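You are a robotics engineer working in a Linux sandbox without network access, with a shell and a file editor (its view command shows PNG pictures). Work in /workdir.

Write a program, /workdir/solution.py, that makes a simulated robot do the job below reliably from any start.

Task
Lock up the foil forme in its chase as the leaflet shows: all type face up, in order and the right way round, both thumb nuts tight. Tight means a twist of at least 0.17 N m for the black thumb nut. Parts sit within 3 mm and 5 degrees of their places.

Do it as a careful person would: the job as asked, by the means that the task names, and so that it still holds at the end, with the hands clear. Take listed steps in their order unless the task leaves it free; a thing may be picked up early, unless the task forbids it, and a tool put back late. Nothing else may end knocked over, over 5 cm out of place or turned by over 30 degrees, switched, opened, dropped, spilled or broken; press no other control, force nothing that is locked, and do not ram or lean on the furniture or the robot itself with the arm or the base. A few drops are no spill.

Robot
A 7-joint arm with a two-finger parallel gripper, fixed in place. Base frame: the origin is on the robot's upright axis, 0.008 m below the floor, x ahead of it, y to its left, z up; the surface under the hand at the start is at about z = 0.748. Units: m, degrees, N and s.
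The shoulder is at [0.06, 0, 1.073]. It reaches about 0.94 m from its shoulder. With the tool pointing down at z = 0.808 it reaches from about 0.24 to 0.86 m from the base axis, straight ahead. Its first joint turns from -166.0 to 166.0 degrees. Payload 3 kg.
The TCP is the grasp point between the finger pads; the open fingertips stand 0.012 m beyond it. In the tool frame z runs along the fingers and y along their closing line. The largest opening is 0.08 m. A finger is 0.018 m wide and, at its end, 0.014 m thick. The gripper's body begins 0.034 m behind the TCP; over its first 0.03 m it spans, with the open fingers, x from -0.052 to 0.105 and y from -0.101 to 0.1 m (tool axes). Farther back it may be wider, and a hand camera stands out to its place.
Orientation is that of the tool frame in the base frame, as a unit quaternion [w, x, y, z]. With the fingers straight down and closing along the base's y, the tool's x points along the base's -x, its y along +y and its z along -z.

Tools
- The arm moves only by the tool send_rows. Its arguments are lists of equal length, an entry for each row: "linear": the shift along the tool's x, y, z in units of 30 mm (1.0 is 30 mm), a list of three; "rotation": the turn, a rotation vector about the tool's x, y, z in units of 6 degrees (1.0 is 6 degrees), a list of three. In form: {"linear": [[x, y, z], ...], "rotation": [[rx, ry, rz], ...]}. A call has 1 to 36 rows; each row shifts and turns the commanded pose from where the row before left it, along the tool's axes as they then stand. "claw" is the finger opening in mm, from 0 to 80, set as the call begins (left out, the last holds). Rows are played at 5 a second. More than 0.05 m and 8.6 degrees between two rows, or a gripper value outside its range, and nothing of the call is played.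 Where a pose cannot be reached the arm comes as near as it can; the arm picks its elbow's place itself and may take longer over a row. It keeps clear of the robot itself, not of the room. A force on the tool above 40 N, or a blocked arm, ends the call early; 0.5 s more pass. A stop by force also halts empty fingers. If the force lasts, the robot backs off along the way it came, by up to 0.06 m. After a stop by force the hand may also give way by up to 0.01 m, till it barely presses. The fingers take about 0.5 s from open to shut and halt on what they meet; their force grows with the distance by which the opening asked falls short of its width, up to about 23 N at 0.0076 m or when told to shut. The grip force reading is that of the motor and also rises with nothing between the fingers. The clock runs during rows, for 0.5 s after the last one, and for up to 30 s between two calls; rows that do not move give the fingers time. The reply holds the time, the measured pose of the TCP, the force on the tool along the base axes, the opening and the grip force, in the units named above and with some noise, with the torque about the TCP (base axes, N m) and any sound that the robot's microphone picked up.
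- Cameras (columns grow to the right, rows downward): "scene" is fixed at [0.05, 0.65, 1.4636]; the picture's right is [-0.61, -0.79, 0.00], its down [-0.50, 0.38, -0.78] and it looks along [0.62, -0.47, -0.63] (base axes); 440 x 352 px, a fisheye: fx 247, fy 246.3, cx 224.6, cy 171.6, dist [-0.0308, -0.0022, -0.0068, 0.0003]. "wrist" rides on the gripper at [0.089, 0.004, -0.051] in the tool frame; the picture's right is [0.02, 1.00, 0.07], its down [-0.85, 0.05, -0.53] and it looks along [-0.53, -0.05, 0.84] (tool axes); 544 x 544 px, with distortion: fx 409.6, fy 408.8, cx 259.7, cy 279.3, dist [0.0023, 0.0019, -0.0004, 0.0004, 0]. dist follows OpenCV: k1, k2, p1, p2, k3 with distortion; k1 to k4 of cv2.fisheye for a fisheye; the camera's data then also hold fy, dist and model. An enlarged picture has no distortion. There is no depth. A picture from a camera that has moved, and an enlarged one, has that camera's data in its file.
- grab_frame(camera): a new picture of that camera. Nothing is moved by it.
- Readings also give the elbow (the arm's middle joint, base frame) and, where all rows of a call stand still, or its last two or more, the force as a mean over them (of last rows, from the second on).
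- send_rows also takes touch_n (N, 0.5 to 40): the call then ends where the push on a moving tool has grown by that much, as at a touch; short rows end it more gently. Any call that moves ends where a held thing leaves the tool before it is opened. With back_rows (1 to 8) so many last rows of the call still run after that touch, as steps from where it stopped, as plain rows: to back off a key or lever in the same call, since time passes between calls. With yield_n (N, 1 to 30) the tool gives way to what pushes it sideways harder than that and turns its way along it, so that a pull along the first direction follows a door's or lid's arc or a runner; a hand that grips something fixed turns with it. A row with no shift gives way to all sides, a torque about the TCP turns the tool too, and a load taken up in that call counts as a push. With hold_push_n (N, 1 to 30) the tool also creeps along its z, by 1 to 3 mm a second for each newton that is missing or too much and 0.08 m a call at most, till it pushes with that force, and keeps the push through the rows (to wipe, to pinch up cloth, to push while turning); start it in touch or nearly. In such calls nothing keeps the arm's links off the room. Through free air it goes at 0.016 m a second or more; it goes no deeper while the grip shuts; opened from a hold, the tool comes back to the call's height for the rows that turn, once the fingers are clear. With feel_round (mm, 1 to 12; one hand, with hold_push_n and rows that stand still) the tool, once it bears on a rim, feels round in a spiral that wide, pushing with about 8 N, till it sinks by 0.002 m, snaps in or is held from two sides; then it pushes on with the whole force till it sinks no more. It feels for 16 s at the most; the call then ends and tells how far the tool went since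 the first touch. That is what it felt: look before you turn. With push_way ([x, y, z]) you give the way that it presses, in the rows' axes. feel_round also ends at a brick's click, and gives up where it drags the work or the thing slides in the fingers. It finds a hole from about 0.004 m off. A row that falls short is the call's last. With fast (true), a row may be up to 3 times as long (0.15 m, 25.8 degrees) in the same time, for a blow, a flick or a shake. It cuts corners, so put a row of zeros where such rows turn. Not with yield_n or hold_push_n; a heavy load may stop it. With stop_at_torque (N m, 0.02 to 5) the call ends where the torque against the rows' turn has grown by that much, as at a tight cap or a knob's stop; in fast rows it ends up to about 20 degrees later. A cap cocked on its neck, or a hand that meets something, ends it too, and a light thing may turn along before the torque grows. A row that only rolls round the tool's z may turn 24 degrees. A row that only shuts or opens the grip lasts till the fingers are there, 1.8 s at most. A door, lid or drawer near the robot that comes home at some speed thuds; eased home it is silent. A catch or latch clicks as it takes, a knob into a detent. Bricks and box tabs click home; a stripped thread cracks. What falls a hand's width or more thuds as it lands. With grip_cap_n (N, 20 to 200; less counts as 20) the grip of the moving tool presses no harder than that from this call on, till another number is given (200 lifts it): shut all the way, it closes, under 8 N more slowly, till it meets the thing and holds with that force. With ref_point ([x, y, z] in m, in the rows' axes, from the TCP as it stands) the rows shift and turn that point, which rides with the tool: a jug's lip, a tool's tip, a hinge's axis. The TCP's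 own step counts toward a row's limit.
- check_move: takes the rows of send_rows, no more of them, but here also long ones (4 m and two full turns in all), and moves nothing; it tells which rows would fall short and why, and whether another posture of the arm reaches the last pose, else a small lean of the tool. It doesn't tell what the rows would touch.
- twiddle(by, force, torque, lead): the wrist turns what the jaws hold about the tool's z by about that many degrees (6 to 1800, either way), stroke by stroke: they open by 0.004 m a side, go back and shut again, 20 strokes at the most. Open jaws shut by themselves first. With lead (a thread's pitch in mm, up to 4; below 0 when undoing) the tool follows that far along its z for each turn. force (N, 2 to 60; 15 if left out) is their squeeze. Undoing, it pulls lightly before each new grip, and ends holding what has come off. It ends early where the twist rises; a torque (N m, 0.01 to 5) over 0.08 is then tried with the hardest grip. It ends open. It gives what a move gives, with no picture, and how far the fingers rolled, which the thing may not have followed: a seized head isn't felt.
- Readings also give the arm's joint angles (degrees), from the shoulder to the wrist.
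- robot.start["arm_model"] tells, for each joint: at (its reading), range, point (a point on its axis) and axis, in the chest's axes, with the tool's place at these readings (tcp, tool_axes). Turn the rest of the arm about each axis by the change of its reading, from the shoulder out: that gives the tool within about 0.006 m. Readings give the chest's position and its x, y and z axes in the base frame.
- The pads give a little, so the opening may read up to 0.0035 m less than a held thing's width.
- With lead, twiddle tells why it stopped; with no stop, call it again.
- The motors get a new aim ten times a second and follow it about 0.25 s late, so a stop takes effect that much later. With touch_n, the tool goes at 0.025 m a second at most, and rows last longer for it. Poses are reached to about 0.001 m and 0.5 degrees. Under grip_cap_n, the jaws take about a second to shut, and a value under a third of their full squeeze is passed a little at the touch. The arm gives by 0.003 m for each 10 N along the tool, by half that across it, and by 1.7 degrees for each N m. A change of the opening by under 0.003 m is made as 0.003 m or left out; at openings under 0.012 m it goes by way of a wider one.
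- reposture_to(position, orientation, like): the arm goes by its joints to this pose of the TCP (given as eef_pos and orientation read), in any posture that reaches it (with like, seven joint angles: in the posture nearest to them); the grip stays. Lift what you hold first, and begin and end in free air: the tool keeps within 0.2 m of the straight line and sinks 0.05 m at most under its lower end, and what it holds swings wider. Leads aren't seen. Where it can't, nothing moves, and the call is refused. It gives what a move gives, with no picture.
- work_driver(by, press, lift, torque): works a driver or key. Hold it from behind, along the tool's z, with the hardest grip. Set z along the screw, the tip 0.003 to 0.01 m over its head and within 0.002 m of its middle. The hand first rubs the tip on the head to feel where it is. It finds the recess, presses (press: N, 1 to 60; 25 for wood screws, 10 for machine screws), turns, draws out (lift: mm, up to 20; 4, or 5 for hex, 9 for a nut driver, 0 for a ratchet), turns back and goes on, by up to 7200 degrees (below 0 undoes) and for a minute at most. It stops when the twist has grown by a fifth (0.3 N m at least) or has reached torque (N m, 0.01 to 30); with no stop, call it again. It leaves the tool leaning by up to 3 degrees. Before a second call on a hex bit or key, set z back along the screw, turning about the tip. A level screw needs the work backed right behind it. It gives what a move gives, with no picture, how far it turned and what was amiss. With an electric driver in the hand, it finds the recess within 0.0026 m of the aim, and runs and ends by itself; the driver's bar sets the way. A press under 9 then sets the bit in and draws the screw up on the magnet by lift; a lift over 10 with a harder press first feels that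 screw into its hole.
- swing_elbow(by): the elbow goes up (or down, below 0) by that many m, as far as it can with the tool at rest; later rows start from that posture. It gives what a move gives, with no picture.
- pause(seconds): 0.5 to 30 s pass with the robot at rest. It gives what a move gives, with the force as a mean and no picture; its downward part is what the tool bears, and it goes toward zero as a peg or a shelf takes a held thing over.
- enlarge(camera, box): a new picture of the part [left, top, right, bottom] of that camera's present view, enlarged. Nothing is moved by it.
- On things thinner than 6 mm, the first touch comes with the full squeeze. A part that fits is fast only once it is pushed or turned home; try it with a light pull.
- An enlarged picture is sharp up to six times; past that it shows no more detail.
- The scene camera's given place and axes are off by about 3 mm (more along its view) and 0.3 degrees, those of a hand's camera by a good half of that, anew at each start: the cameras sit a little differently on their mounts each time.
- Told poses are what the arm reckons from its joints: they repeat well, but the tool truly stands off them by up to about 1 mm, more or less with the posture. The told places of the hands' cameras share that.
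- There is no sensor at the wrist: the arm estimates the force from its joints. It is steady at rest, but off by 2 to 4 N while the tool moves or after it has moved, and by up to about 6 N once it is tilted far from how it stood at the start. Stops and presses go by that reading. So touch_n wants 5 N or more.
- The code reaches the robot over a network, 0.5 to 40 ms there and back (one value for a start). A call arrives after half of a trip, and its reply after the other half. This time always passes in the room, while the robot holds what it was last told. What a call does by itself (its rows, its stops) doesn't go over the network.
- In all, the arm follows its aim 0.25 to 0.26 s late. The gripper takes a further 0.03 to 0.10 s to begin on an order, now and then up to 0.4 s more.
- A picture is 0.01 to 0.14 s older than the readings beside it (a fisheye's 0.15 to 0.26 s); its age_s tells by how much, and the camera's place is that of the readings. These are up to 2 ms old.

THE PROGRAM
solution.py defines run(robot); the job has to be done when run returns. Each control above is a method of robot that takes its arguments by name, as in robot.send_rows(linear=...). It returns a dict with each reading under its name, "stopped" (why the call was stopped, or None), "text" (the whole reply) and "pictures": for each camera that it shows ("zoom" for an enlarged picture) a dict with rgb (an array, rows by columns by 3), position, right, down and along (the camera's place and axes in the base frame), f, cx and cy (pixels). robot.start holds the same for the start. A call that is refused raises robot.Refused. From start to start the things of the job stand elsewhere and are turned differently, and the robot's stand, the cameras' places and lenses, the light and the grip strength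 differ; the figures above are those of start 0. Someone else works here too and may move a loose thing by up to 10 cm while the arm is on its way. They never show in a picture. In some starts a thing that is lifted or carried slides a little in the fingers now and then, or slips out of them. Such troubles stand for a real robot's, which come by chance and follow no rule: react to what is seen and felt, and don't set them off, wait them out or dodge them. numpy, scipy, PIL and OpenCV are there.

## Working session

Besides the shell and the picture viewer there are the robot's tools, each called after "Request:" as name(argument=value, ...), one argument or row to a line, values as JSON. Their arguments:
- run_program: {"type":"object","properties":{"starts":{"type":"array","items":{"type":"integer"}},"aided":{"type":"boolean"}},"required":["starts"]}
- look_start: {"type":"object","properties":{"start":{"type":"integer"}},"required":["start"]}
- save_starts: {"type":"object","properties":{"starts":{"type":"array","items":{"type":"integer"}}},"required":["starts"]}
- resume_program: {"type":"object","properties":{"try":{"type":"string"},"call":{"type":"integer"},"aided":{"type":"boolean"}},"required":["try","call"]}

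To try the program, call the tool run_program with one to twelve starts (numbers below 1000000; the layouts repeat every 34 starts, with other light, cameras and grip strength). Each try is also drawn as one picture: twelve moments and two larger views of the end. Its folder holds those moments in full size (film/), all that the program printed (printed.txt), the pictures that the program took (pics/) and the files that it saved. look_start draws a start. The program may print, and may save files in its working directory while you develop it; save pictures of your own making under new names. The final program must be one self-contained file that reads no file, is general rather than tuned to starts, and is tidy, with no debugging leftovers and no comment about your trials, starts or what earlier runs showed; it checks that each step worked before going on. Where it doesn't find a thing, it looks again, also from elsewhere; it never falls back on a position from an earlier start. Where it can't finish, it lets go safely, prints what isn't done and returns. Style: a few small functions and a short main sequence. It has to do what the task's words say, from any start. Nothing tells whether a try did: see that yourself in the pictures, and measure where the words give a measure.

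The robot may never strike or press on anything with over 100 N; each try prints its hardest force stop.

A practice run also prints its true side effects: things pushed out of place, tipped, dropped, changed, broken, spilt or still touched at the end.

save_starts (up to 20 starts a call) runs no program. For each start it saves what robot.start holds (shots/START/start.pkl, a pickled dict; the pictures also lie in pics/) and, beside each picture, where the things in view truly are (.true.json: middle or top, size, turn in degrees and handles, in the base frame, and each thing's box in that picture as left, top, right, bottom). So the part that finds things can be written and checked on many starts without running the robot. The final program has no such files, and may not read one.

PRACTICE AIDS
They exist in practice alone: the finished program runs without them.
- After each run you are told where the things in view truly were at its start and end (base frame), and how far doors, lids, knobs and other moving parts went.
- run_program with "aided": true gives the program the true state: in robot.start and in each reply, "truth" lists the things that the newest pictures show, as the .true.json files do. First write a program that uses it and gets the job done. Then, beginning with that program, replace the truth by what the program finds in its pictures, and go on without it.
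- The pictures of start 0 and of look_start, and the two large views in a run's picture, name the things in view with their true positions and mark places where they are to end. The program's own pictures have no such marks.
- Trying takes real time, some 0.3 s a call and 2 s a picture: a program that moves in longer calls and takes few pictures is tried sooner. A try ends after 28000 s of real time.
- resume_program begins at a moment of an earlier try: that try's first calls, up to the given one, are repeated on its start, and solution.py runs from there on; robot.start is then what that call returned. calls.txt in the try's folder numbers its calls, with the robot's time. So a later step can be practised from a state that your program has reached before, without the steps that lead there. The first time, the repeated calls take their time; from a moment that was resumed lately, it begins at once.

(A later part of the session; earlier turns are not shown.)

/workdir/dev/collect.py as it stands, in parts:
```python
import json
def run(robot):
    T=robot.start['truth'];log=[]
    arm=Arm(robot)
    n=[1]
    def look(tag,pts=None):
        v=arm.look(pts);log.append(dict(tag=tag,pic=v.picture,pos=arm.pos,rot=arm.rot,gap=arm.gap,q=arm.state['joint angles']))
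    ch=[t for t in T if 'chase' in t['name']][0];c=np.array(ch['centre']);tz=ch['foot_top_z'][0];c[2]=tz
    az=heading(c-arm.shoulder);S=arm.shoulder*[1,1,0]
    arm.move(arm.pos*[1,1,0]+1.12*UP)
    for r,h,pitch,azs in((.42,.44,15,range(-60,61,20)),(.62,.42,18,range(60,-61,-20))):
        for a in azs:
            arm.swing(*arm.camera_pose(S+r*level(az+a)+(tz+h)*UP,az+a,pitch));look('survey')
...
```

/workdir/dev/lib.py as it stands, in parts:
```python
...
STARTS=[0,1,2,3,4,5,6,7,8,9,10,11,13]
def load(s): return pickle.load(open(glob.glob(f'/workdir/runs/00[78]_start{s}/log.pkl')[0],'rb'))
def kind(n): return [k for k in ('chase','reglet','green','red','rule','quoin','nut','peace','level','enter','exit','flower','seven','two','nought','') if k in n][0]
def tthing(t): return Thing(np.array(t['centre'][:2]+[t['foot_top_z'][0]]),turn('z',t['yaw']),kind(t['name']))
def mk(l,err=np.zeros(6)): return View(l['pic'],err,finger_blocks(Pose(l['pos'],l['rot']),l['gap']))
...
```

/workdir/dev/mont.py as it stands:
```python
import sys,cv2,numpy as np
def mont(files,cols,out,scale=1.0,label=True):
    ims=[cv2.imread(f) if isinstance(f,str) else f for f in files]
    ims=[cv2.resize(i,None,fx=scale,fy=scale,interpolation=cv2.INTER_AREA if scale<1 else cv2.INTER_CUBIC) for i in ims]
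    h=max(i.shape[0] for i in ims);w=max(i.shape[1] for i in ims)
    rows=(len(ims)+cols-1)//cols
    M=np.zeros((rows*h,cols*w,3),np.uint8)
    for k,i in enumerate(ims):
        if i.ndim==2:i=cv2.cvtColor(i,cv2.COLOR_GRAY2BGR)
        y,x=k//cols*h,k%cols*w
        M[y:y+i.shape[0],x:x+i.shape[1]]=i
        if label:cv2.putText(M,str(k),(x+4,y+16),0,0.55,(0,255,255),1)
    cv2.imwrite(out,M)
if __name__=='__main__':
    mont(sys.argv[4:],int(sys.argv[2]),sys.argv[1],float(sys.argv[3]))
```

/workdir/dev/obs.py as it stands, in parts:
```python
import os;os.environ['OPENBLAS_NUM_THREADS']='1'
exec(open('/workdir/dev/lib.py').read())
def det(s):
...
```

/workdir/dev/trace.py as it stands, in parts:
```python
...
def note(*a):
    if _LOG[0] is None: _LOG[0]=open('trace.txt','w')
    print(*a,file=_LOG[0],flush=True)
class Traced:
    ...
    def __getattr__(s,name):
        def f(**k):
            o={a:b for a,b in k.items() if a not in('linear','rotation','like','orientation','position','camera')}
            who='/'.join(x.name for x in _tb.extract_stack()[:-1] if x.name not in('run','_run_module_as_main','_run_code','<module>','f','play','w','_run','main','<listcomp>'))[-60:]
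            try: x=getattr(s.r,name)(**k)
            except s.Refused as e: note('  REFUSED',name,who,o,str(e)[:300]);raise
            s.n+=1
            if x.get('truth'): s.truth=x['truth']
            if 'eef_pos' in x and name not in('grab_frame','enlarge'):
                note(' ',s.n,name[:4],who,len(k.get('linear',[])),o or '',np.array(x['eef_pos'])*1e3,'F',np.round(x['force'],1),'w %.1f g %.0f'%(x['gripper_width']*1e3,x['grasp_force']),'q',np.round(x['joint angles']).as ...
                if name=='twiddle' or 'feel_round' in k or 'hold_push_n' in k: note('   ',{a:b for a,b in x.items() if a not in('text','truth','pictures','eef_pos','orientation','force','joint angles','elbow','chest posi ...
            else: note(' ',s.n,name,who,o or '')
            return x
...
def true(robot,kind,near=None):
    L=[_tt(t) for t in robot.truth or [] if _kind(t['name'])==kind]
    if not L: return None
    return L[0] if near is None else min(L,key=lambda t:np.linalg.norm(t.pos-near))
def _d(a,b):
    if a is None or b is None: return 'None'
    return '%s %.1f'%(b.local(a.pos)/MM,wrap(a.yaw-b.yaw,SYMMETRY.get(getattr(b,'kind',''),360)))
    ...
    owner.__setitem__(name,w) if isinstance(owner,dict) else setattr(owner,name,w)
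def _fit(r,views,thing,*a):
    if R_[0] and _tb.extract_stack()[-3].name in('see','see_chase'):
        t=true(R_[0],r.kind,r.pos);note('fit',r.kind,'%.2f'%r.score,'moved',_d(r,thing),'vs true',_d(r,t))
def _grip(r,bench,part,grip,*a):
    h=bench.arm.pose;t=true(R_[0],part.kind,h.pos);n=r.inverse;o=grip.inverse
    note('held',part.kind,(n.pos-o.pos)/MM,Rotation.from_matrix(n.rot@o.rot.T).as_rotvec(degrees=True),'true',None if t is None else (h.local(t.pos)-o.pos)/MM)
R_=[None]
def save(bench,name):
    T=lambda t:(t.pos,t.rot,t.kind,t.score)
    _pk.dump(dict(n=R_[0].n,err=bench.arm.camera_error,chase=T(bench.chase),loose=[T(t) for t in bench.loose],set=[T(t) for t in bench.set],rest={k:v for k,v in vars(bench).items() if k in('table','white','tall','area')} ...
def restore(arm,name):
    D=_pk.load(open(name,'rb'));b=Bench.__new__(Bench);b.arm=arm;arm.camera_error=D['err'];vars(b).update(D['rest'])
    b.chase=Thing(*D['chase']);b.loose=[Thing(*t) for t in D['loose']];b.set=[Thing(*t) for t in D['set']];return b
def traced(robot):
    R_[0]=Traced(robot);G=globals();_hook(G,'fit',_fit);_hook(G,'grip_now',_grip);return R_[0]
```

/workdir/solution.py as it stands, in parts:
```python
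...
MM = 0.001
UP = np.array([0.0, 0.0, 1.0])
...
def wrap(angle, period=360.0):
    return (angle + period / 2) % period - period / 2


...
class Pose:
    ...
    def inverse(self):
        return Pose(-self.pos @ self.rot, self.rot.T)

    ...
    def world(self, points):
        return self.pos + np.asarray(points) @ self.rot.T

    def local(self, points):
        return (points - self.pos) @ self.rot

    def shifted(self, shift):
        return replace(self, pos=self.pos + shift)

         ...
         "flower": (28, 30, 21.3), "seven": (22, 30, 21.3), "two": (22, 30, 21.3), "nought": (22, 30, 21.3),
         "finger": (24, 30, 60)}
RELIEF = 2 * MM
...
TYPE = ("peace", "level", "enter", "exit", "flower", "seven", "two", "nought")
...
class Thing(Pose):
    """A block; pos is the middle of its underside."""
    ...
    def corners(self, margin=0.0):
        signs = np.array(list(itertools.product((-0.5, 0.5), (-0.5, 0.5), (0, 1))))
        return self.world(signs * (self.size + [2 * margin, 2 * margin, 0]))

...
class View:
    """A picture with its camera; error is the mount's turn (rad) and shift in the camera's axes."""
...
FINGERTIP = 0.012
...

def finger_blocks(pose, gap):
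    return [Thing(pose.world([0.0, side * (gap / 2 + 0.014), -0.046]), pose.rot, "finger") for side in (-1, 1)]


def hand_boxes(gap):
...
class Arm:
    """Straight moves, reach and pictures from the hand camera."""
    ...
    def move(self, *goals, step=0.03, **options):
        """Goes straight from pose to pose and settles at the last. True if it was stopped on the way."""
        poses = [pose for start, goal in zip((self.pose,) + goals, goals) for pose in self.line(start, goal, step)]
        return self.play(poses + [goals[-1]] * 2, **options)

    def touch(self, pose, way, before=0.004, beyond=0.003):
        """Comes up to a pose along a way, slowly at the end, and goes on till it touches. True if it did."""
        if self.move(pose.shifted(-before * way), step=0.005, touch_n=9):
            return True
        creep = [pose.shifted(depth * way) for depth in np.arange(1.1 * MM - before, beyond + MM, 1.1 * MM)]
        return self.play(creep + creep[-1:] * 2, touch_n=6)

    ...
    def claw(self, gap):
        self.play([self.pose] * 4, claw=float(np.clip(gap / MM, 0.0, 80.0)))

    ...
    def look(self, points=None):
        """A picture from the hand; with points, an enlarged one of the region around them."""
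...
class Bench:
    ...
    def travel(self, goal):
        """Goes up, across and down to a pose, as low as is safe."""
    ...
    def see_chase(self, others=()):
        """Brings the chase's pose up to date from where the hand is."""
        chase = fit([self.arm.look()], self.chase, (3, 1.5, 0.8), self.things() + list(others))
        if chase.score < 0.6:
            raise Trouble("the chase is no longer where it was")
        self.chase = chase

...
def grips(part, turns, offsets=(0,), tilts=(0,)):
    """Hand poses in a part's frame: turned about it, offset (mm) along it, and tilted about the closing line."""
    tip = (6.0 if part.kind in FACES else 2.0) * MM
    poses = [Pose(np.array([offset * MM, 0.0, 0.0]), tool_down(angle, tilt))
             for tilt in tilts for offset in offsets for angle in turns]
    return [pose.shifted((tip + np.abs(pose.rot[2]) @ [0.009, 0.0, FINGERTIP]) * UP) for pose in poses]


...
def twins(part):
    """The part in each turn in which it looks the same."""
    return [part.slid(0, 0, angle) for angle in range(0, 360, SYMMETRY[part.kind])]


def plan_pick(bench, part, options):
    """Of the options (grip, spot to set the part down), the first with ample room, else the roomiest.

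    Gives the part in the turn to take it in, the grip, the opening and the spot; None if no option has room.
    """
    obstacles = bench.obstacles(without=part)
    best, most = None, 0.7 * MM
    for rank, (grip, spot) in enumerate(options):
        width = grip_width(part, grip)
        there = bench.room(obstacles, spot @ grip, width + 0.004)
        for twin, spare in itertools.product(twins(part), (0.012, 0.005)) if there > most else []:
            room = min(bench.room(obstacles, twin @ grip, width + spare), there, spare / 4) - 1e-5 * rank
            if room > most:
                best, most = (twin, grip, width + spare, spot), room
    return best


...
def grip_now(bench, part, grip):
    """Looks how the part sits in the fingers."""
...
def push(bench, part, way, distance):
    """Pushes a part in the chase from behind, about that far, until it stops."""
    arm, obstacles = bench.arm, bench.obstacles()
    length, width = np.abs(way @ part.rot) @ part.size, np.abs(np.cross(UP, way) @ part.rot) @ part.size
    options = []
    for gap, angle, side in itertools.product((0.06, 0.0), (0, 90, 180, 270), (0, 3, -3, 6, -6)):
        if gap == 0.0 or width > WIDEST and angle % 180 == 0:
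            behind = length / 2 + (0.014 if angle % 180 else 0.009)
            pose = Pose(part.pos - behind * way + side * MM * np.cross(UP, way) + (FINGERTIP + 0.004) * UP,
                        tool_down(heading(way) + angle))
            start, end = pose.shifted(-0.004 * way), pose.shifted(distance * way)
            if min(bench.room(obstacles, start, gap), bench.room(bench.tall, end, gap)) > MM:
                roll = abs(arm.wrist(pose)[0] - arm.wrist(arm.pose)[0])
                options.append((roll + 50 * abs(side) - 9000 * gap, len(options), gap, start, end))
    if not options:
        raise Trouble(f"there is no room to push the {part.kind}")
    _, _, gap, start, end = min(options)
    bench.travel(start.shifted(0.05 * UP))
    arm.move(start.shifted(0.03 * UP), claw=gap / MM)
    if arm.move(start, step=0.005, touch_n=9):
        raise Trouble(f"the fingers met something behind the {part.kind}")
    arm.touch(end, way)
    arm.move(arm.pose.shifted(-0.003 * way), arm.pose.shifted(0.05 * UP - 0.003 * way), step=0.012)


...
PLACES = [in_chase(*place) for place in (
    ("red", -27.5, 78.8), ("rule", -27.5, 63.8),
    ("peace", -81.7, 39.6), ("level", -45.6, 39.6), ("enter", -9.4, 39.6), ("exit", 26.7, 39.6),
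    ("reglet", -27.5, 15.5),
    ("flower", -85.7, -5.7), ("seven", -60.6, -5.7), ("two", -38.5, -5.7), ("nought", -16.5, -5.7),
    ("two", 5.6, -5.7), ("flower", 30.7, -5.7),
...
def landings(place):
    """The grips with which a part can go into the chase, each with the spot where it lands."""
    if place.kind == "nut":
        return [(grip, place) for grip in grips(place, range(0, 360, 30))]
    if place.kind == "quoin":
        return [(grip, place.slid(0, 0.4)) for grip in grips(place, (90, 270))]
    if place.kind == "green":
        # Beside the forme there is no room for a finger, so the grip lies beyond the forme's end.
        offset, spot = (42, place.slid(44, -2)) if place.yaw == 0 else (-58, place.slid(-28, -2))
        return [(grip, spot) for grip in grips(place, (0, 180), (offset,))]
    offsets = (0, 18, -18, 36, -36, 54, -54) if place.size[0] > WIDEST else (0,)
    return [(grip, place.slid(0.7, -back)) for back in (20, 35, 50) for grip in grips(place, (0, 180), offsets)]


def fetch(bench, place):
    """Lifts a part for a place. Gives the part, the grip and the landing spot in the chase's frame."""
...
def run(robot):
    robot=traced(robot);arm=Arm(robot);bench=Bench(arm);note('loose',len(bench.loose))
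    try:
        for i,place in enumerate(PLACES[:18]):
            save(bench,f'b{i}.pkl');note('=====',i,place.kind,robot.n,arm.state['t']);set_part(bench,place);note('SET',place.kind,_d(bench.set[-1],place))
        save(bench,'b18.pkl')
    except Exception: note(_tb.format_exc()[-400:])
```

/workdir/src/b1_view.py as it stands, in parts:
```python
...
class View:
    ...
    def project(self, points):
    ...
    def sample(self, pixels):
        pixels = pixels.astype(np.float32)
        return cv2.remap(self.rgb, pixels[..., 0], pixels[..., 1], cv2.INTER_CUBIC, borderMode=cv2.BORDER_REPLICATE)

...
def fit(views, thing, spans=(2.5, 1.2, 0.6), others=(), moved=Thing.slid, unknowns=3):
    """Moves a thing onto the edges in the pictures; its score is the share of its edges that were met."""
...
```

```bash
cd /workdir; for d in $(ls -d runs/* | tail -2); do echo $d; grep -v '^  [0-9]' $d/trace.txt | cut -c1-200 | tail -50; done
```

```text
runs/015_start10
loose 20
===== 0 red 113 120.2
fit red 1.00 moved [-1.37  0.51  0.  ] 0.1 vs true [-0.95 -0.75  0.23] 0.3
fit chase 1.00 moved [-0.18 -0.31  0.  ] 0.1 vs true [-0.77 -1.01  0.23] 0.4
held red [-4.29  0.   -2.63] [-0.   -0.03 -0.  ] true [-1.21 -0.02  0.74]
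fit chase 0.64 moved [0.3  0.48 0.  ] -0.1 vs true [-0.47 -0.52  0.23] 0.4
fit red 0.67 moved [0.83 0.55 0.  ] 0.0 vs true [-0.8   0.16  0.23] 0.4
fit chase 0.99 moved [-0.11  0.23  0.  ] 0.1 vs true [-0.58 -0.29  0.23] 0.5
fit red 0.67 moved [-0.53 -0.17  0.  ] -0.1 vs true [-0.96  0.87  0.23] 0.4
SET red [-0.53  0.37  0.  ] -0.0
===== 1 rule 145 207.0
fit rule 0.93 moved [-0.93 -0.3   0.  ] 0.1 vs true [ 0.09 -0.4   0.23] 0.4
fit chase 1.00 moved [ 0.03 -0.55  0.  ] -0.0 vs true [-0.55 -0.84  0.23] 0.5
held rule [-1.22 -0.    6.95] [0.   1.28 0.  ] true [-1.06 -0.54  0.8 ]
fit chase 0.98 moved [0.21 0.68 0.  ] -0.1 vs true [-0.34 -0.16  0.23] 0.4
fit rule 0.78 moved [0.39 0.57 0.  ] 0.0 vs true [ 0.3  -0.4   0.23] 0.4
SET rule [1.09 0.57 0.  ] 0.0
===== 2 peace 169 255.8
fit peace 0.96 moved [-0.71 -0.08  0.  ] -0.2 vs true [0.51 0.05 0.23] -0.5
fit chase 0.99 moved [-0.22 -0.49  0.  ] 0.1 vs true [-0.56 -0.65  0.23] 0.4
held peace [ 1.26 -0.    0.08] [ 0.    0.03 -0.  ] true [-0.53  0.62  0.4 ]
fit chase 0.98 moved [-0.07  0.4   0.  ] -0.1 vs true [-0.63 -0.25  0.23] 0.3
fit peace 0.99 moved [0.07 0.49 0.  ] -0.1 vs true [-0.46  0.52  0.23] 0.2
SET peace [0.77 0.49 0.  ] -0.1
===== 3 level 193 306.4
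fit level 0.99 moved [-0.14  0.5   0.  ] -0.7 vs true [-0.06 -0.42  0.23] -0.3
fit chase 0.94 moved [ 0.02 -0.45  0.  ] 0.2 vs true [-0.61 -0.7   0.23] 0.5
held level [ 1.49 -0.   -0.09] [-0.    0.28 -0.  ] true [-0.21 -0.31  0.5 ]
fit chase 0.83 moved [0.1  0.13 0.  ] -0.3 vs true [-0.51 -0.57  0.23] 0.2
fit level 0.25 moved [-0.37  1.03  0.  ] -1.5 vs true [ 1.04 34.93  0.23] -5.3
ote('SET',place.kind,_d(bench.set[-1],place))
                                                                              ~~~~~~~~^^^^^^^^^^^^^
  File "solution.py", line 1054, in set_part
    part = look_at_set(bench, bench.set[-1])
  File "solution.py", line 1024, in look_at_set
    raise Trouble(f"the {part.kind} is not where it was put")
<run_path>.Trouble: the level is not where it was put

runs/015_start9
SET flower [0.92 0.84 0.  ] 0.1
===== 8 seven 306 525.7
fit seven 0.97 moved [ 0.15 -0.12  0.  ] 0.0 vs true [-0.92  0.15  0.06] 0.4
fit chase 0.98 moved [ 0.09 -0.14  0.  ] 0.0 vs true [-0.12 -0.27  0.06] -0.2
held seven [ 0.05  0.   -0.12] [-0.   0.2  0. ] true [-0.52  0.28  0.6 ]
fit chase 1.00 moved [-0.17 -0.05  0.  ] -0.1 vs true [-0.29 -0.32  0.06] -0.3
fit seven 1.00 moved [0.84 0.99 0.  ] 0.1 vs true [ 0.29 -0.16  0.06] -0.2
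fit chase 0.92 moved [ 0.01 -0.03  0.  ] 0.0 vs true [-0.28 -0.35  0.06] -0.3
fit seven 0.80 moved [-0.37 -0.48  0.  ] -0.2 vs true [-0.63 -0.46  0.06] -0.4
SET seven [-0.37  0.51 -0.  ] -0.1
===== 9 two 338 582.5
fit two 1.00 moved [-0.45  0.14  0.  ] 0.0 vs true [-0.23  0.13  0.06] -0.4
fit chase 0.99 moved [0.04 0.19 0.  ] 0.3 vs true [-0.24 -0.16  0.06] 0.0
held two [1.86 0.   0.16] [-0.    0.08 -0.  ] true [ 0.94 -0.56  0.7 ]
fit chase 1.00 moved [-0.12 -0.28  0.  ] -0.3 vs true [-0.36 -0.44  0.06] -0.3
fit two 1.00 moved [0.06 0.98 0.  ] -0.0 vs true [-0.28  0.34  0.06] -0.3
SET two [ 0.76  0.98 -0.  ] -0.0
===== 10 nought 361 627.6
fit nought 1.00 moved [-0.74  0.26  0.  ] -0.5 vs true [ 0.05 -0.02  0.06] 0.3
fit chase 1.00 moved [-0.06 -0.01  0.  ] 0.0 vs true [-0.43 -0.44  0.06] -0.2
held nought [ 1.54 -0.   -0.36] [ 0.   -0.15  0.  ] true [ 0.87  0.28 -0.2 ]
fit chase 1.00 moved [-0.01 -0.11  0.  ] 0.0 vs true [-0.44 -0.55  0.06] -0.2
fit nought 1.00 moved [-0.18  1.02  0.  ] 0.2 vs true [-0.19 -0.09  0.06] -0.1
SET nought [ 0.52  1.02 -0.  ] 0.2
===== 11 two 384 669.5
fit two 1.00 moved [-0.58  0.19  0.  ] -0.5 vs true [-0.29 -0.42  0.06] 0.4
fit chase 1.00 moved [0.05 0.03 0.  ] -0.0 vs true [-0.39 -0.53  0.06] -0.2
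held two [0.9  0.   0.03] [-0.   -0.18 -0.  ] true [-0.2 -0.1  0.8]
fit chase 0.99 moved [-0.01  0.23  0.  ] 0.0 vs true [-0.4  -0.3   0.06] -0.2
fit two 1.00 moved [-0.13  1.    0.  ] -0.1 vs true [ 0.41 -0.17  0.06] -0.3
SET two [ 0.57  1.   -0.  ] -0.1
===== 12 flower 407 712.0
fit flower 0.96 moved [-0.57  0.07  0.  ] -0.0 vs true [  53.87 -180.94   -7.94] 58.8
fit chase 0.98 moved [-0.18  0.17  0.  ] -0.0 vs true [-0.58 -0.13  0.06] -0.2
held flower [ 1.77  0.   -0.18] [ 0.   -0.26 -0.  ] true [117.97  20.78  50.17]
fit chase 1.00 moved [ 0.32 -0.23  0.  ] -0.0 vs true [-0.26 -0.35  0.06] -0.3
fit flower 1.00 moved [-0.61  1.03  0.  ] 0.4 vs true [-116.85    0.12    0.06] 0.1
SET flower [0.09 1.03 0.  ] 0.4
===== 13 rule 430 753.7
fit rule 0.95 moved [-0.52 -0.21  0.  ] -0.0 vs true [ 0.66 -0.22  0.06] 0.2
fit chase 0.91 moved [-0.29 -0.05  0.  ] -0.0 vs true [-0.55 -0.4   0.06] -0.3
held rule [ 4.63 -0.   -0.5 ] [-0.    0.52 -0.  ] true [-1.23  0.11 -0.04]
^^^^^^^^^^
  File "solution.py", line 1033, in push_home
    push(bench, bench.chase @ replace(part, rot=place.rot), bench.chase.rot @ way, distance)
    ~~~~^^^^^^^^^^^^^^^^^^^^^^^^^^^^^^^^^^^^^^^^^^^^^^^^^^^^^^^^^^^^^^^^^^^^^^^^^^^^^^^^^^^^
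  File "solution.py", line 945, in push
    raise Trouble(f"there is no room to push the {part.kind}")
<run_path>.Trouble: there is no room to push the rule
```

```bash
cd /workdir && sed -n '/===== 3/,$p' runs/015_start10/trace.txt | cut -c1-190 | head -34; python3 dev/mont.py v/m.png 4 0.6 $(ls runs/015_start10/pics/*.png | tail -5) $(ls runs/015_start9/pics/*.png | tail -5 | sed -n '1p;4,5p')
```

```text
===== 3 level 193 306.4
  194 send set_part/fetch/travel/move 15  [537.1 -73.6 852.1] F [-0.4 -2.1 -1.3] w 0.0 g 34 q [ 30  16 -36 140  19  28  35] 
  195 enlarge set_part/fetch/see/look {'box': [208, 130, 387, 308]}
fit level 0.99 moved [-0.14  0.5   0.  ] -0.7 vs true [-0.06 -0.42  0.23] -0.3
  196 send set_part/fetch/pick/move 6 {'claw': np.float64(48.0)} [537.7 -73.3 787.5] F [ 0.  -0.2 -0.4] w 48.1 g 0 q [ 23  26 -27 138  32  22  26] 
  197 send set_part/fetch/pick/move 10 {'touch_n': 9} [538.  -73.7 751.9] F [-0.1 -0.8  1.1] w 48.1 g 0 q [ 19  32 -22 135  37  19  23] 
  198 send set_part/fetch/pick/claw 4 {'claw': 0.0} [537.6 -73.7 751.9] F [ 0.9 -0.1  2. ] w 35.7 g 44 q [ 19  32 -22 135  38  19  23] 
  199 send set_part/fetch/pick/move 7  [537.9 -73.4 801.6] F [ 0.9 -1.8 -4.7] w 35.7 g 44 q [ 25  24 -29 138  30  24  28] 
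  200 send set_part/travel/move 16  [ 402.  -313.6  810.5] F [ 0.1 -0.6 -3.8] w 35.7 g 44 q [ -7  20 -31 143  28  22 -19] 
  201 grab_frame set_part/see_chase/look 
fit chase 0.94 moved [ 0.02 -0.45  0.  ] 0.2 vs true [-0.61 -0.7   0.23] 0.5
  202 enlarge set_part/grip_now/look {'box': [115, 205, 454, 544]}
held level [ 1.49 -0.   -0.09] [-0.    0.28 -0.  ] true [-0.21 -0.31  0.5 ]
  203 send set_part/set_down/move 13 {'touch_n': 9} [ 403.2 -315.8  764.4] F [ 0.2  0.2 -1.9] w 35.7 g 44 q [-12  28 -24 139  38  18 -26] 
  204 send set_part/set_down/touch/move 4 {'touch_n': 9} [ 401.5 -313.4  764.1] F [ 0.8 -0.1 -3.7] w 35.7 g 44 q [-12  28 -24 140  38  18 -25] 
  205 send set_part/set_down/touch 9 {'touch_n': 6} [ 401.3 -313.8  760.1] F [ 0.5 -0.8 -1.5] w 35.7 g 44 q [-13  29 -23 139  39  18 -26] STOP row 7: the force on the tool changed by as much
  206 send set_part/set_down/let_go/claw 4 {'claw': 39.699999999999996} [ 401.3 -313.8  760.1] F [ 0.2 -1.1  0.3] w 39.7 g 0 q [-13  29 -23 139  39  18 -26] 
  207 send set_part/set_down/let_go/move 6  [ 401.6 -313.1  795. ] F [ 0.2 -1.7 -2. ] w 39.7 g 0 q [ -8  23 -29 142  33  22 -22] 
  208 send set_part/push_home/push/travel/move 18  [ 379.7 -336.1  808.1] F [ 0.1 -0.7 -0.7] w 39.7 g 0 q [  8  28 -48 140  47  28  55] 
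  209 send set_part/push_home/push/move 4 {'claw': 0.0} [ 379.6 -335.2  788.1] F [ 0.9 -1.1  2. ] w 0.0 g 34 q [  4  30 -43 139  51  27  52] 
  210 send set_part/push_home/push/move 9 {'touch_n': 9} [ 379.6 -335.3  758.6] F [ 0.  -0.4  1.2] w 0.0 g 34 q [  0  35 -38 137  56  25  48] 
  211 send set_part/push_home/push/touch/move 10 {'touch_n': 9} [ 382.7 -332.4  758.7] F [-0.9 -2.2 -0.8] w 0.0 g 34 q [  0  35 -38 137  56  25  49] STOP row 3: the force on the tool changed
  212 send set_part/push_home/push/move 9  [ 380.6 -333.6  808.3] F [-1.1 -0.4 -3.1] w 0.0 g 34 q [  8  27 -47 141  46  28  56] 
  213 send set_part/look_at_set/travel/move 8  [ 426.  -288.7  852.7] F [-1.2 -1.8 -1.5] w 0.0 g 34 q [ 24  21 -58 142  35  31  72] 
  214 grab_frame set_part/look_at_set/see_chase/look 
fit chase 0.83 moved [0.1  0.13 0.  ] -0.3 vs true [-0.51 -0.57  0.23] 0.2
  215 enlarge set_part/look_at_set/see/look {'box': [204, 134, 390, 320]}
fit level 0.25 moved [-0.37  1.03  0.  ] -1.5 vs true [ 1.04 34.93  0.23] -5.3
ote('SET',place.kind,_d(bench.set[-1],place))
                                                                              ~~~~~~~~^^^^^^^^^^^^^
  File "solution.py", line 1054, in set_part
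    part = look_at_set(bench, bench.set[-1])
  File "solution.py", line 1024, in look_at_set
    raise Trouble(f"the {part.kind} is not where it was put")
```

View /workdir/v/m.png

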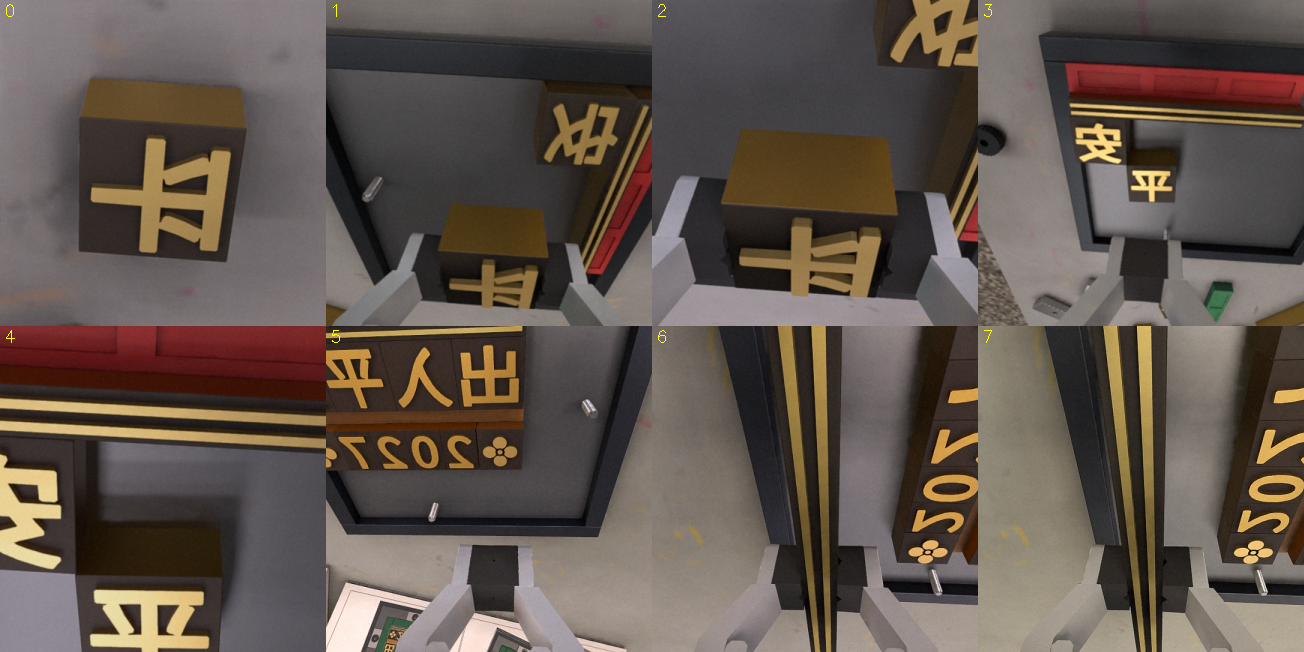

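```bash
cd /workdir && cat > dev/ed.py <<'EOF'
import re,glob
def _f(p): return glob.glob(f'/workdir/src/{p}*.py')[0] if '/' not in p else p
def sub(p,a,b,n=1):
    p=_f(p);s=open(p).read();assert a in s,(p,a);open(p,'w').write(s.replace(a,b) if n==0 else s.replace(a,b,n))
def redef(p,text,name=None):
    """replace a def (top level or method) by text"""
    p=_f(p);s=open(p).read();text=text.strip('\n');ind=re.match(r' *',text).group() if text else None
    name=name or re.search(r'def (\w+)',text).group(1)
    m=re.search(r'^( *)def %s\('%name,s,re.M);assert m,name;ind=m.group(1)
    e=re.compile(r'\n\n+(?= {0,%d}\S|\Z)'%len(ind)).search(s,m.end())
    open(p,'w').write(s[:m.start()]+text+s[e.start():] if text else s[:m.start()]+s[e.end():])
EOF
python3 - <<'EOF'
exec(open('/workdir/dev/ed.py').read())
sub('f_','''        for twin, spare in itertools.product(twins(part), (0.012, 0.005)) if there > most else []:
            room = min(bench.room(obstacles, twin @ grip, width + spare), there, spare / 4) - 1e-5 * rank''','''        for twin, spare in itertools.product(twins(part), (0.012, 0.005)) if there > MM else []:
            room = min(bench.room(obstacles, twin @ grip, width + spare), spare / 4) - 1e-5 * rank''')
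sub('g_','for back in (20, 35, 50)','for back in ((19, 35, 50) if place.kind == "red" else (19,))')
redef('c_','''def finger_blocks(pose, gap):
    """The parts of the hand that get into its camera's way."""
    return [Thing(pose.world([0.0, side * (gap / 2 + 0.014), -0.046]), pose.rot, "finger") for side in (-1, 1)] + [
        Thing(pose.world([0.0, 0.0, -0.1]), pose.rot, "palm")]''')
sub('a2','"finger": (24, 30, 60)}','"finger": (24, 30, 60), "palm": (44, 210, 64)}')
sub('/workdir/dev/trace.py',"            if x.get('truth')","            for p in x.get('pictures',{}).values(): p['n']=s.n\n            if x.get('truth')")
sub('/workdir/dev/trace.py',"def _fit(r,views,thing,*a):\n","""_F=[]
def _fit(r,views,thing,*a):
    who=_tb.extract_stack()[-3].name
    if R_[0] and who!='settle':
        if not _F: _F.append(open('fits.pkl','wb'))
        T=lambda t:(t.pos,t.rot,t.kind,t.score);v=views[0]
        _pk.dump(dict(who=who,pic={k:x for k,x in v.picture.items() if k!='rgb'},eye=v.eye,axes=v.axes,fingers=[T(f) for f in v.fingers],guess=T(thing),got=T(r),others=[T(o) for o in (a[1] if len(a)>1 else [])]),_F[0]);_F[0].flush()
""")
open('/workdir/dev/lib.py','a').write('''
import json
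def fits(run,who=None,kinds=None):
    d=glob.glob(f'/workdir/runs/{run}')[0];f=open(d+'/fits.pkl','rb');J=[(j,json.load(open(j))) for j in sorted(glob.glob(d+'/pics/*.json'))]
    while True:
        try: e=pickle.load(f)
        except EOFError: return
        if who and e['who'] not in who.split() or kinds and e['got'][2] not in kinds.split(): continue
        p=e['pic'];j=min(J,key=lambda j:np.abs(np.array(j[1]['position'])-p['position']).sum()+np.abs(np.array(j[1]['along'])-p['along']).sum()+abs(j[1]['f']-p['f'])*1e-3+1e-6*abs(int(os.path.basename(j[0]).split('_')[0])-p['n']))[0]
        v=View(dict(p,rgb=cv2.imread(j[:-4]+'png')[...,::-1].copy()),np.zeros(6),[Thing(*t) for t in e['fingers']]);v.eye=e['eye'];v.axes=e['axes']
        yield v,Thing(*e['guess']),Thing(*e['got']),[Thing(*t) for t in e['others']]
''')
EOF
cat > dev/x1.py <<'EOF'
def nut(bench,place):
    arm=bench.arm;robot=arm.robot
    part,grip,spot=fetch(bench,place)
    bench.travel((bench.chase@spot@grip).shifted(.04*UP));bench.see_chase([arm.pose@grip.inverse@Thing(np.zeros(3),np.eye(3),'nut')]);grip_now(bench,part,grip)
    pose=bench.chase@place@grip
    def rep(t): note(t,pose.local(arm.pose.pos)/MM,wrap(arm.pose.yaw-pose.yaw));arm.look((bench.chase@place).corners(.01));note('  true',_d(true(robot,'nut',pose.pos),bench.chase@place))
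    arm.move(pose.shifted(.012*UP));rep('over');save(bench,f'n{len(bench.set)}.pkl')
    arm.touch(pose.shifted(.006*UP),-UP,beyond=.005);rep('touch')
    for k in range(4):
        arm.state=robot.twiddle(by=720,lead=1.0,force=15,torque=.22);note(arm.state['text'][-500:].replace('\n',' | '));rep('twiddle')
    arm.claw(.04);arm.move(pose.shifted(.1*UP));arm.look();bench.set.append(place)
def run(robot):
    robot=traced(robot);arm=Arm(robot);bench=restore(arm,'/workdir/runs/015_start9/b13.pkl')
    try:
        for i,place in list(enumerate(PLACES))[len(bench.set):19]:
            save(bench,f'b{i}.pkl');note('=====',i,place.kind,robot.n,arm.state['t']);(nut if i>17 else set_part)(bench,place);note('SET',place.kind,_d(bench.set[-1],place))
    except Exception: note(_tb.format_exc()[-300:])
EOF
cat src/*.py dev/trace.py dev/x1.py > solution.py; python3 -c "import solution"
```

```text
(no output)
```

Request:
resume_program(
  try="015_start9",
  call=430,
  aided=true,
)

```text
start 9: the program ran to its end; ended at 755 s after 2 calls; force stops 0; side effects: none; picture: runs/016_start9/film.png
truly, at the start (base frame, m): steel chase middle [0.402, 0.408, 0.762], turned 166.0 degrees; red head furniture middle [0.714, 0.254, 0.755], turned 15.0 degrees; beech reglet middle [0.28, 0.637, 0.755], turned -115.0 degrees; green furniture middle [-0.024, 0.595, 0.755], turned -124.0 degrees; green furniture middle [0.621, 0.084, 0.755], turned -77.0 degrees; brass rule middle [0.133, 0.728, 0.76], turned -23.0 degrees; brass rule middle [0.713, 0.374, 0.76], turned -54.0 degrees; peace character type middle [0.584, 0.209, 0.76], turned -20.0 degrees; level character type middle [0.196, 0.451, 0.76], turned 119.0 degrees; enter character type middle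 [0.752, 0.17, 0.76], turned -25.0 degrees; exit character type middle [0.07, 0.586, 0.76], turned 78.0 degrees; flower ornament middle [0.228, 0.527, 0.76], turned -28.0 degrees; figure seven type middle [0.529, 0.269, 0.76], turned -149.0 degrees; figure two type middle [0.136, 0.411, 0.76], turned 33.0 degrees; figure nought type middle [0.639, 0.303, 0.76], turned 44.0 degrees; figure two type middle [0.13, 0.541, 0.76], turned 11.0 degrees
truly, at the end (base frame, m): steel chase middle [0.402, 0.408, 0.762], turned 166.0 degrees; red head furniture middle [0.41, 0.325, 0.763], turned 166.0 degrees; beech reglet middle [0.424, 0.386, 0.763], turned -14.0 degrees; green furniture middle [-0.024, 0.595, 0.755], turned -124.0 degrees; brass rule middle [0.133, 0.728, 0.76], turned -23.0 degrees; brass rule middle [0.413, 0.339, 0.768], turned 166.0 degrees; peace character type middle [0.472, 0.349, 0.768], turned 166.0 degrees; level character type middle [0.437, 0.358, 0.768], turned 166.0 degrees; enter character type middle [0.402, 0.367, 0.768], turned 166.0 degrees; exit character type middle [0.367, 0.376, 0.768], turned 166.0 degrees; flower ornament middle [0.487, 0.392, 0.768], turned -14.0 degrees; figure seven type middle [0.462, 0.398, 0.768], turned 166.0 degrees; figure two type middle [0.398, 0.414, 0.768], turned 166.0 degrees; figure nought type middle [0.42, 0.409, 0.768], turned 166.0 degrees; figure two type middle [0.441, 0.403, 0.768], turned 166.0 degrees; flower ornament middle [0.374, 0.421, 0.768], turned 166.0 degrees
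```

```bash
cd /workdir; d=$(ls -d runs/* | tail -1); echo $d; grep -v '^  [0-9]' $d/trace.txt | grep -v 'fit chase' | grep -v '^    {' | sed 's/.*chest axes/../' | cut -c1-420 | tail -50;  python3 dev/mont.py v/m.png 5 0.5 $(ls $d/pics/*.png | tail -12 | sed -n '1,8p;11,12p')
```

```text
runs/016_start9
===== 13 rule 2 754.8
^^^^^^^^
  File "solution.py", line 1041, in set_part
    part, grip, spot = fetch(bench, place)
                       ~~~~~^^^^^^^^^^^^^^
  File "solution.py", line 1016, in fetch
    raise Trouble(f"there is no room to take the {place.kind}")
<run_path>.Trouble: there is no room to take the rule
```

View /workdir/v/m.png

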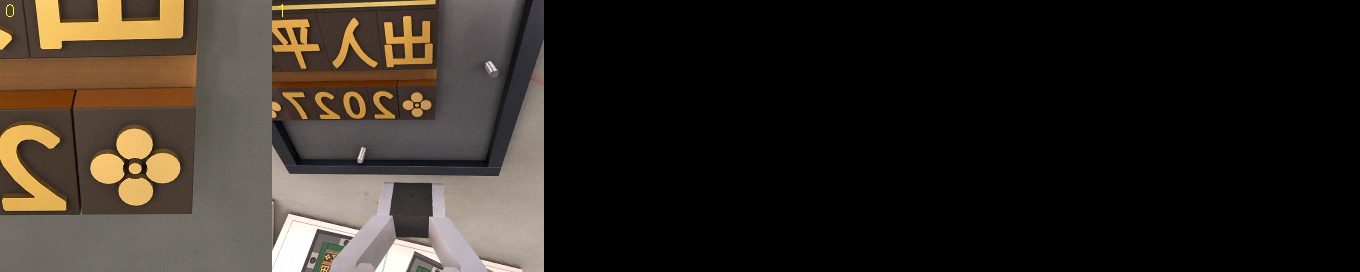

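```bash
cd /workdir && python3 - <<'EOF'
exec(open('/workdir/dev/ed.py').read())
sub('f_','tip = (6.0 if','tip = (7.5 if')
sub('f_','(FINGERTIP + 0.004) * UP','(FINGERTIP + tip) * UP')
sub('f_','''    options = []
    for gap, angle''','''    tip = (7.5 if part.kind in TYPE else 3.0) * MM
    options = []
    for gap, angle''')
EOF
cat src/*.py dev/trace.py dev/x1.py > solution.py; python3 -c "import solution"
```

```text
(no output)
```

Request:
resume_program(
  try="015_start9",
  call=430,
  aided=true,
)

```text
start 9: the program ran to its end; ended at 849 s after 54 calls; force stops 0; side effects: forme side is still touched; picture: runs/017_start9/film.png
truly, at the start (base frame, m): steel chase middle [0.402, 0.408, 0.762], turned 166.0 degrees; red head furniture middle [0.714, 0.254, 0.755], turned 15.0 degrees; beech reglet middle [0.28, 0.637, 0.755], turned -115.0 degrees; green furniture middle [-0.024, 0.595, 0.755], turned -124.0 degrees; green furniture middle [0.621, 0.084, 0.755], turned -77.0 degrees; brass rule middle [0.133, 0.728, 0.76], turned -23.0 degrees; brass rule middle [0.713, 0.374, 0.76], turned -54.0 degrees; peace character type middle [0.584, 0.209, 0.76], turned -20.0 degrees; level character type middle [0.196, 0.451, 0.76], turned 119.0 degrees; enter character type middle [0.752, 0.17, 0.76], turned -25.0 degrees; exit character type middle [0.07, 0.586, 0.76], turned 78.0 degrees; flower ornament middle [0.228, 0.527, 0.76], turned -28.0 degrees; figure seven type middle [0.529, 0.269, 0.76], turned -149.0 degrees; figure two type middle [0.136, 0.411, 0.76], turned 33.0 degrees; figure nought type middle [0.639, 0.303, 0.76], turned 44.0 degrees; figure two type middle [0.13, 0.541, 0.76], turned 11.0 degrees
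truly, at the end (base frame, m): steel chase middle [0.402, 0.408, 0.762], turned 166.0 degrees; red head furniture middle [0.41, 0.325, 0.763], turned 166.0 degrees; beech reglet middle [0.424, 0.386, 0.763], turned -14.0 degrees; green furniture middle [-0.024, 0.595, 0.755], turned -124.0 degrees; green furniture middle [0.44, 0.448, 0.763], turned -15.0 degrees; brass rule middle [0.434, 0.427, 0.768], turned -14.0 degrees; brass rule middle [0.413, 0.339, 0.768], turned 166.0 degrees; peace character type middle [0.472, 0.349, 0.768], turned 166.0 degrees; level character type middle [0.437, 0.358, 0.768], turned 166.0 degrees; exit character type middle [0.367, 0.376, 0.768], turned 166.0 degrees; flower ornament middle [0.487, 0.392, 0.768], turned -14.0 degrees; figure seven type middle [0.462, 0.398, 0.768], turned 166.0 degrees; figure two type middle [0.398, 0.414, 0.768], turned 166.0 degrees; figure nought type middle [0.42, 0.409, 0.768], turned 166.0 degrees; figure two type middle [0.441, 0.403, 0.768], turned 166.0 degrees; flower ornament middle [0.374, 0.421, 0.768], turned 166.0 degrees
```

```bash
cd /workdir; d=$(ls -d runs/* | tail -1); echo $d; grep -v '^  [0-9]' $d/trace.txt | grep -v 'fit chase' | grep -v '^    {' | sed 's/.*chest axes/../' | cut -c1-420 | tail -50;  python3 dev/mont.py v/m.png 5 0.5 $(ls $d/pics/*.png | tail -12 | sed -n '1,8p;11,12p')
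```

```text
runs/017_start9
===== 13 rule 2 754.8
fit rule 0.95 moved [-0.59 -0.44  0.  ] -0.0 vs true [0.73 0.01 0.06] 0.2
held rule [-0.4   0.   -2.83] [-0.   -0.57  0.  ] true [-0.94 -0.32  0.1 ]
fit rule 0.79 moved [0.42 1.37 0.  ] 0.0 vs true [ 0.26 -0.17  0.06] -0.2
SET rule [1.12 1.37 0.  ] 0.0
===== 14 green 25 797.6
fit green 1.00 moved [-1.11  0.51  0.  ] 0.0 vs true [0.37 0.61 0.06] 0.4
held green [2.4  0.   1.15] [-0.  -1.3  0. ] true [0.12 0.58 1.13]
fit green 0.74 moved [ 0.19 -0.02  0.  ] -0.4 vs true [0.91 0.47 0.06] 0.3
fit green 0.81 moved [0.3 3.4 0. ] 0.1 vs true [ 0.36 -4.18  0.06] 0.4
bench.chase.rot @ way, distance)
    ~~~~^^^^^^^^^^^^^^^^^^^^^^^^^^^^^^^^^^^^^^^^^^^^^^^^^^^^^^^^^^^^^^^^^^^^^^^^^^^^^^^^^^^^
  File "solution.py", line 953, in push
    raise Trouble(f"the fingers met something behind the {part.kind}")
<run_path>.Trouble: the fingers met something behind the green
```

View /workdir/v/m.png

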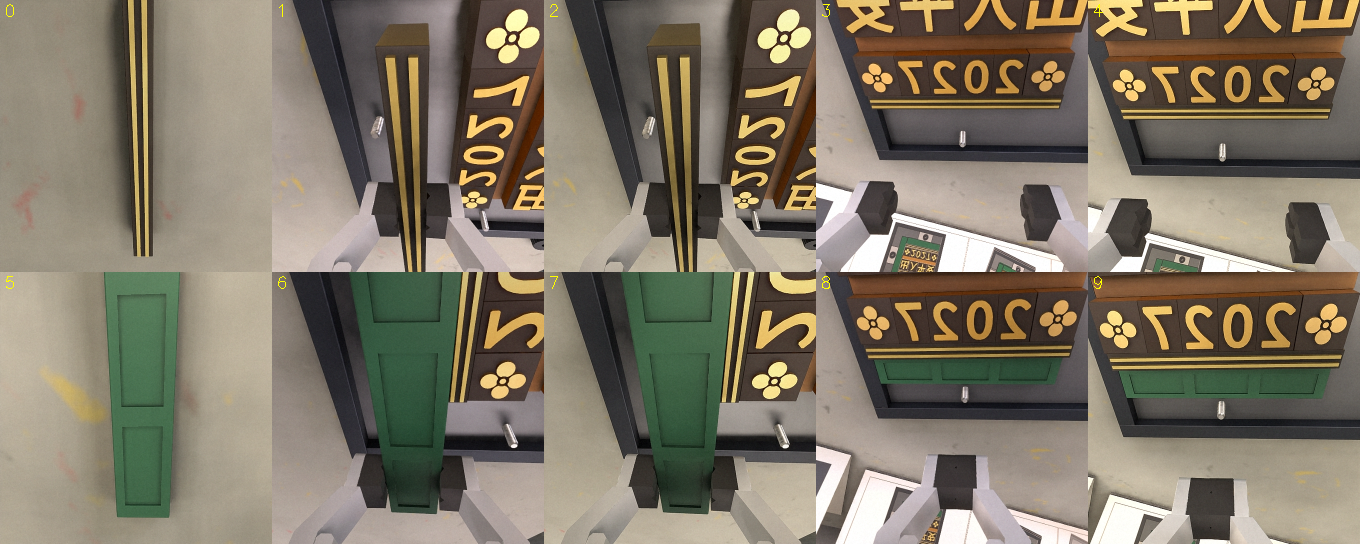

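```bash
cd /workdir && python3 - <<'EOF'
exec(open('/workdir/dev/lib.py').read())
cal=pickle.load(open('dev/cal.pkl','rb'));acc={}
for s in STARTS:
    T,L=load(s);err=cal[s][0]
    for l in L:
        k=kind(l['tag']) if l['tag'].startswith('near') else ''
        if k in('red','green','reglet'):
            t=min([tthing(t) for t in T if kind(t['name'])==k],key=lambda t:np.linalg.norm(t.pos-l['pos']));t.pos[2]=cal[s][1][2]
            v=mk(l,err);t=fit([v],t,(2,1,.6))
            x,y=np.meshgrid(np.arange(-76,76.01,.125),np.arange(-15,15.01,.125));P=t.world(np.dstack([x,y,12+0*x])*MM)
            im=v.sample(v.project(P));im=im/im[100:140,200:1000].mean()*90;acc.setdefault(k,[]).extend([im,im[::-1,::-1]])
ims=[]
for k,a in acc.items():
    m=np.median(a,0);ims.append(np.uint8(np.clip(m[...,::-1],0,255)));g=m.mean(-1)
    for prof,o in((g[100:141].mean(0),76),(g[:,500:700].mean(1),15)):
        d=ndimage.gaussian_filter1d(prof,2,order=1);e=abs(d);print(k,[(float(i*.125-o),round(float(d[i]),1)) for i in np.nonzero((e==ndimage.maximum_filter(e,7))&(e>.6))[0]])
mont(ims,1,'v/m.png')
EOF
```

```text
red [(-74.125, -0.7), (-72.0, -2.1), (-65.0, -3.4), (-63.75, 1.6), (-62.75, 0.9), (-27.125, 0.8), (-19.125, -1.6), (19.125, 1.6), (27.125, -0.8), (62.75, -0.9), (63.75, -1.6), (65.0, 3.4), (72.0, 2.1), (74.125, 0.7)]
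red [(-14.0, -1.0), (-8.625, 1.1), (-5.0, -1.9), (-4.125, 1.0), (4.125, -1.0), (5.0, 1.9), (8.625, -1.1), (14.0, 1.0)]
reglet []
reglet [(-6.875, -0.8), (-5.875, 2.8), (5.875, -2.9), (6.875, 0.8)]
green [(-74.875, -0.9), (-73.125, -1.3), (-72.25, -1.9), (-71.125, -2.3), (-64.875, -3.2), (-63.5, 1.5), (-28.0, -1.0), (-27.25, 1.5), (-18.875, -1.6), (-17.5, 1.0), (17.5, -1.0), (18.875, 1.6), (27.25, -1.5), (28.0, 1.0), (63.5, -1.5), (64.875, 3.2), (71.125, 2.3), (72.25, 1.9), (73.125, 1.3), (74.875, 0.9)]
green [(-12.25, -1.7), (-8.125, -2.3), (-7.125, 1.2), (7.125, -1.2), (8.125, 2.3), (12.25, 1.6)]
```

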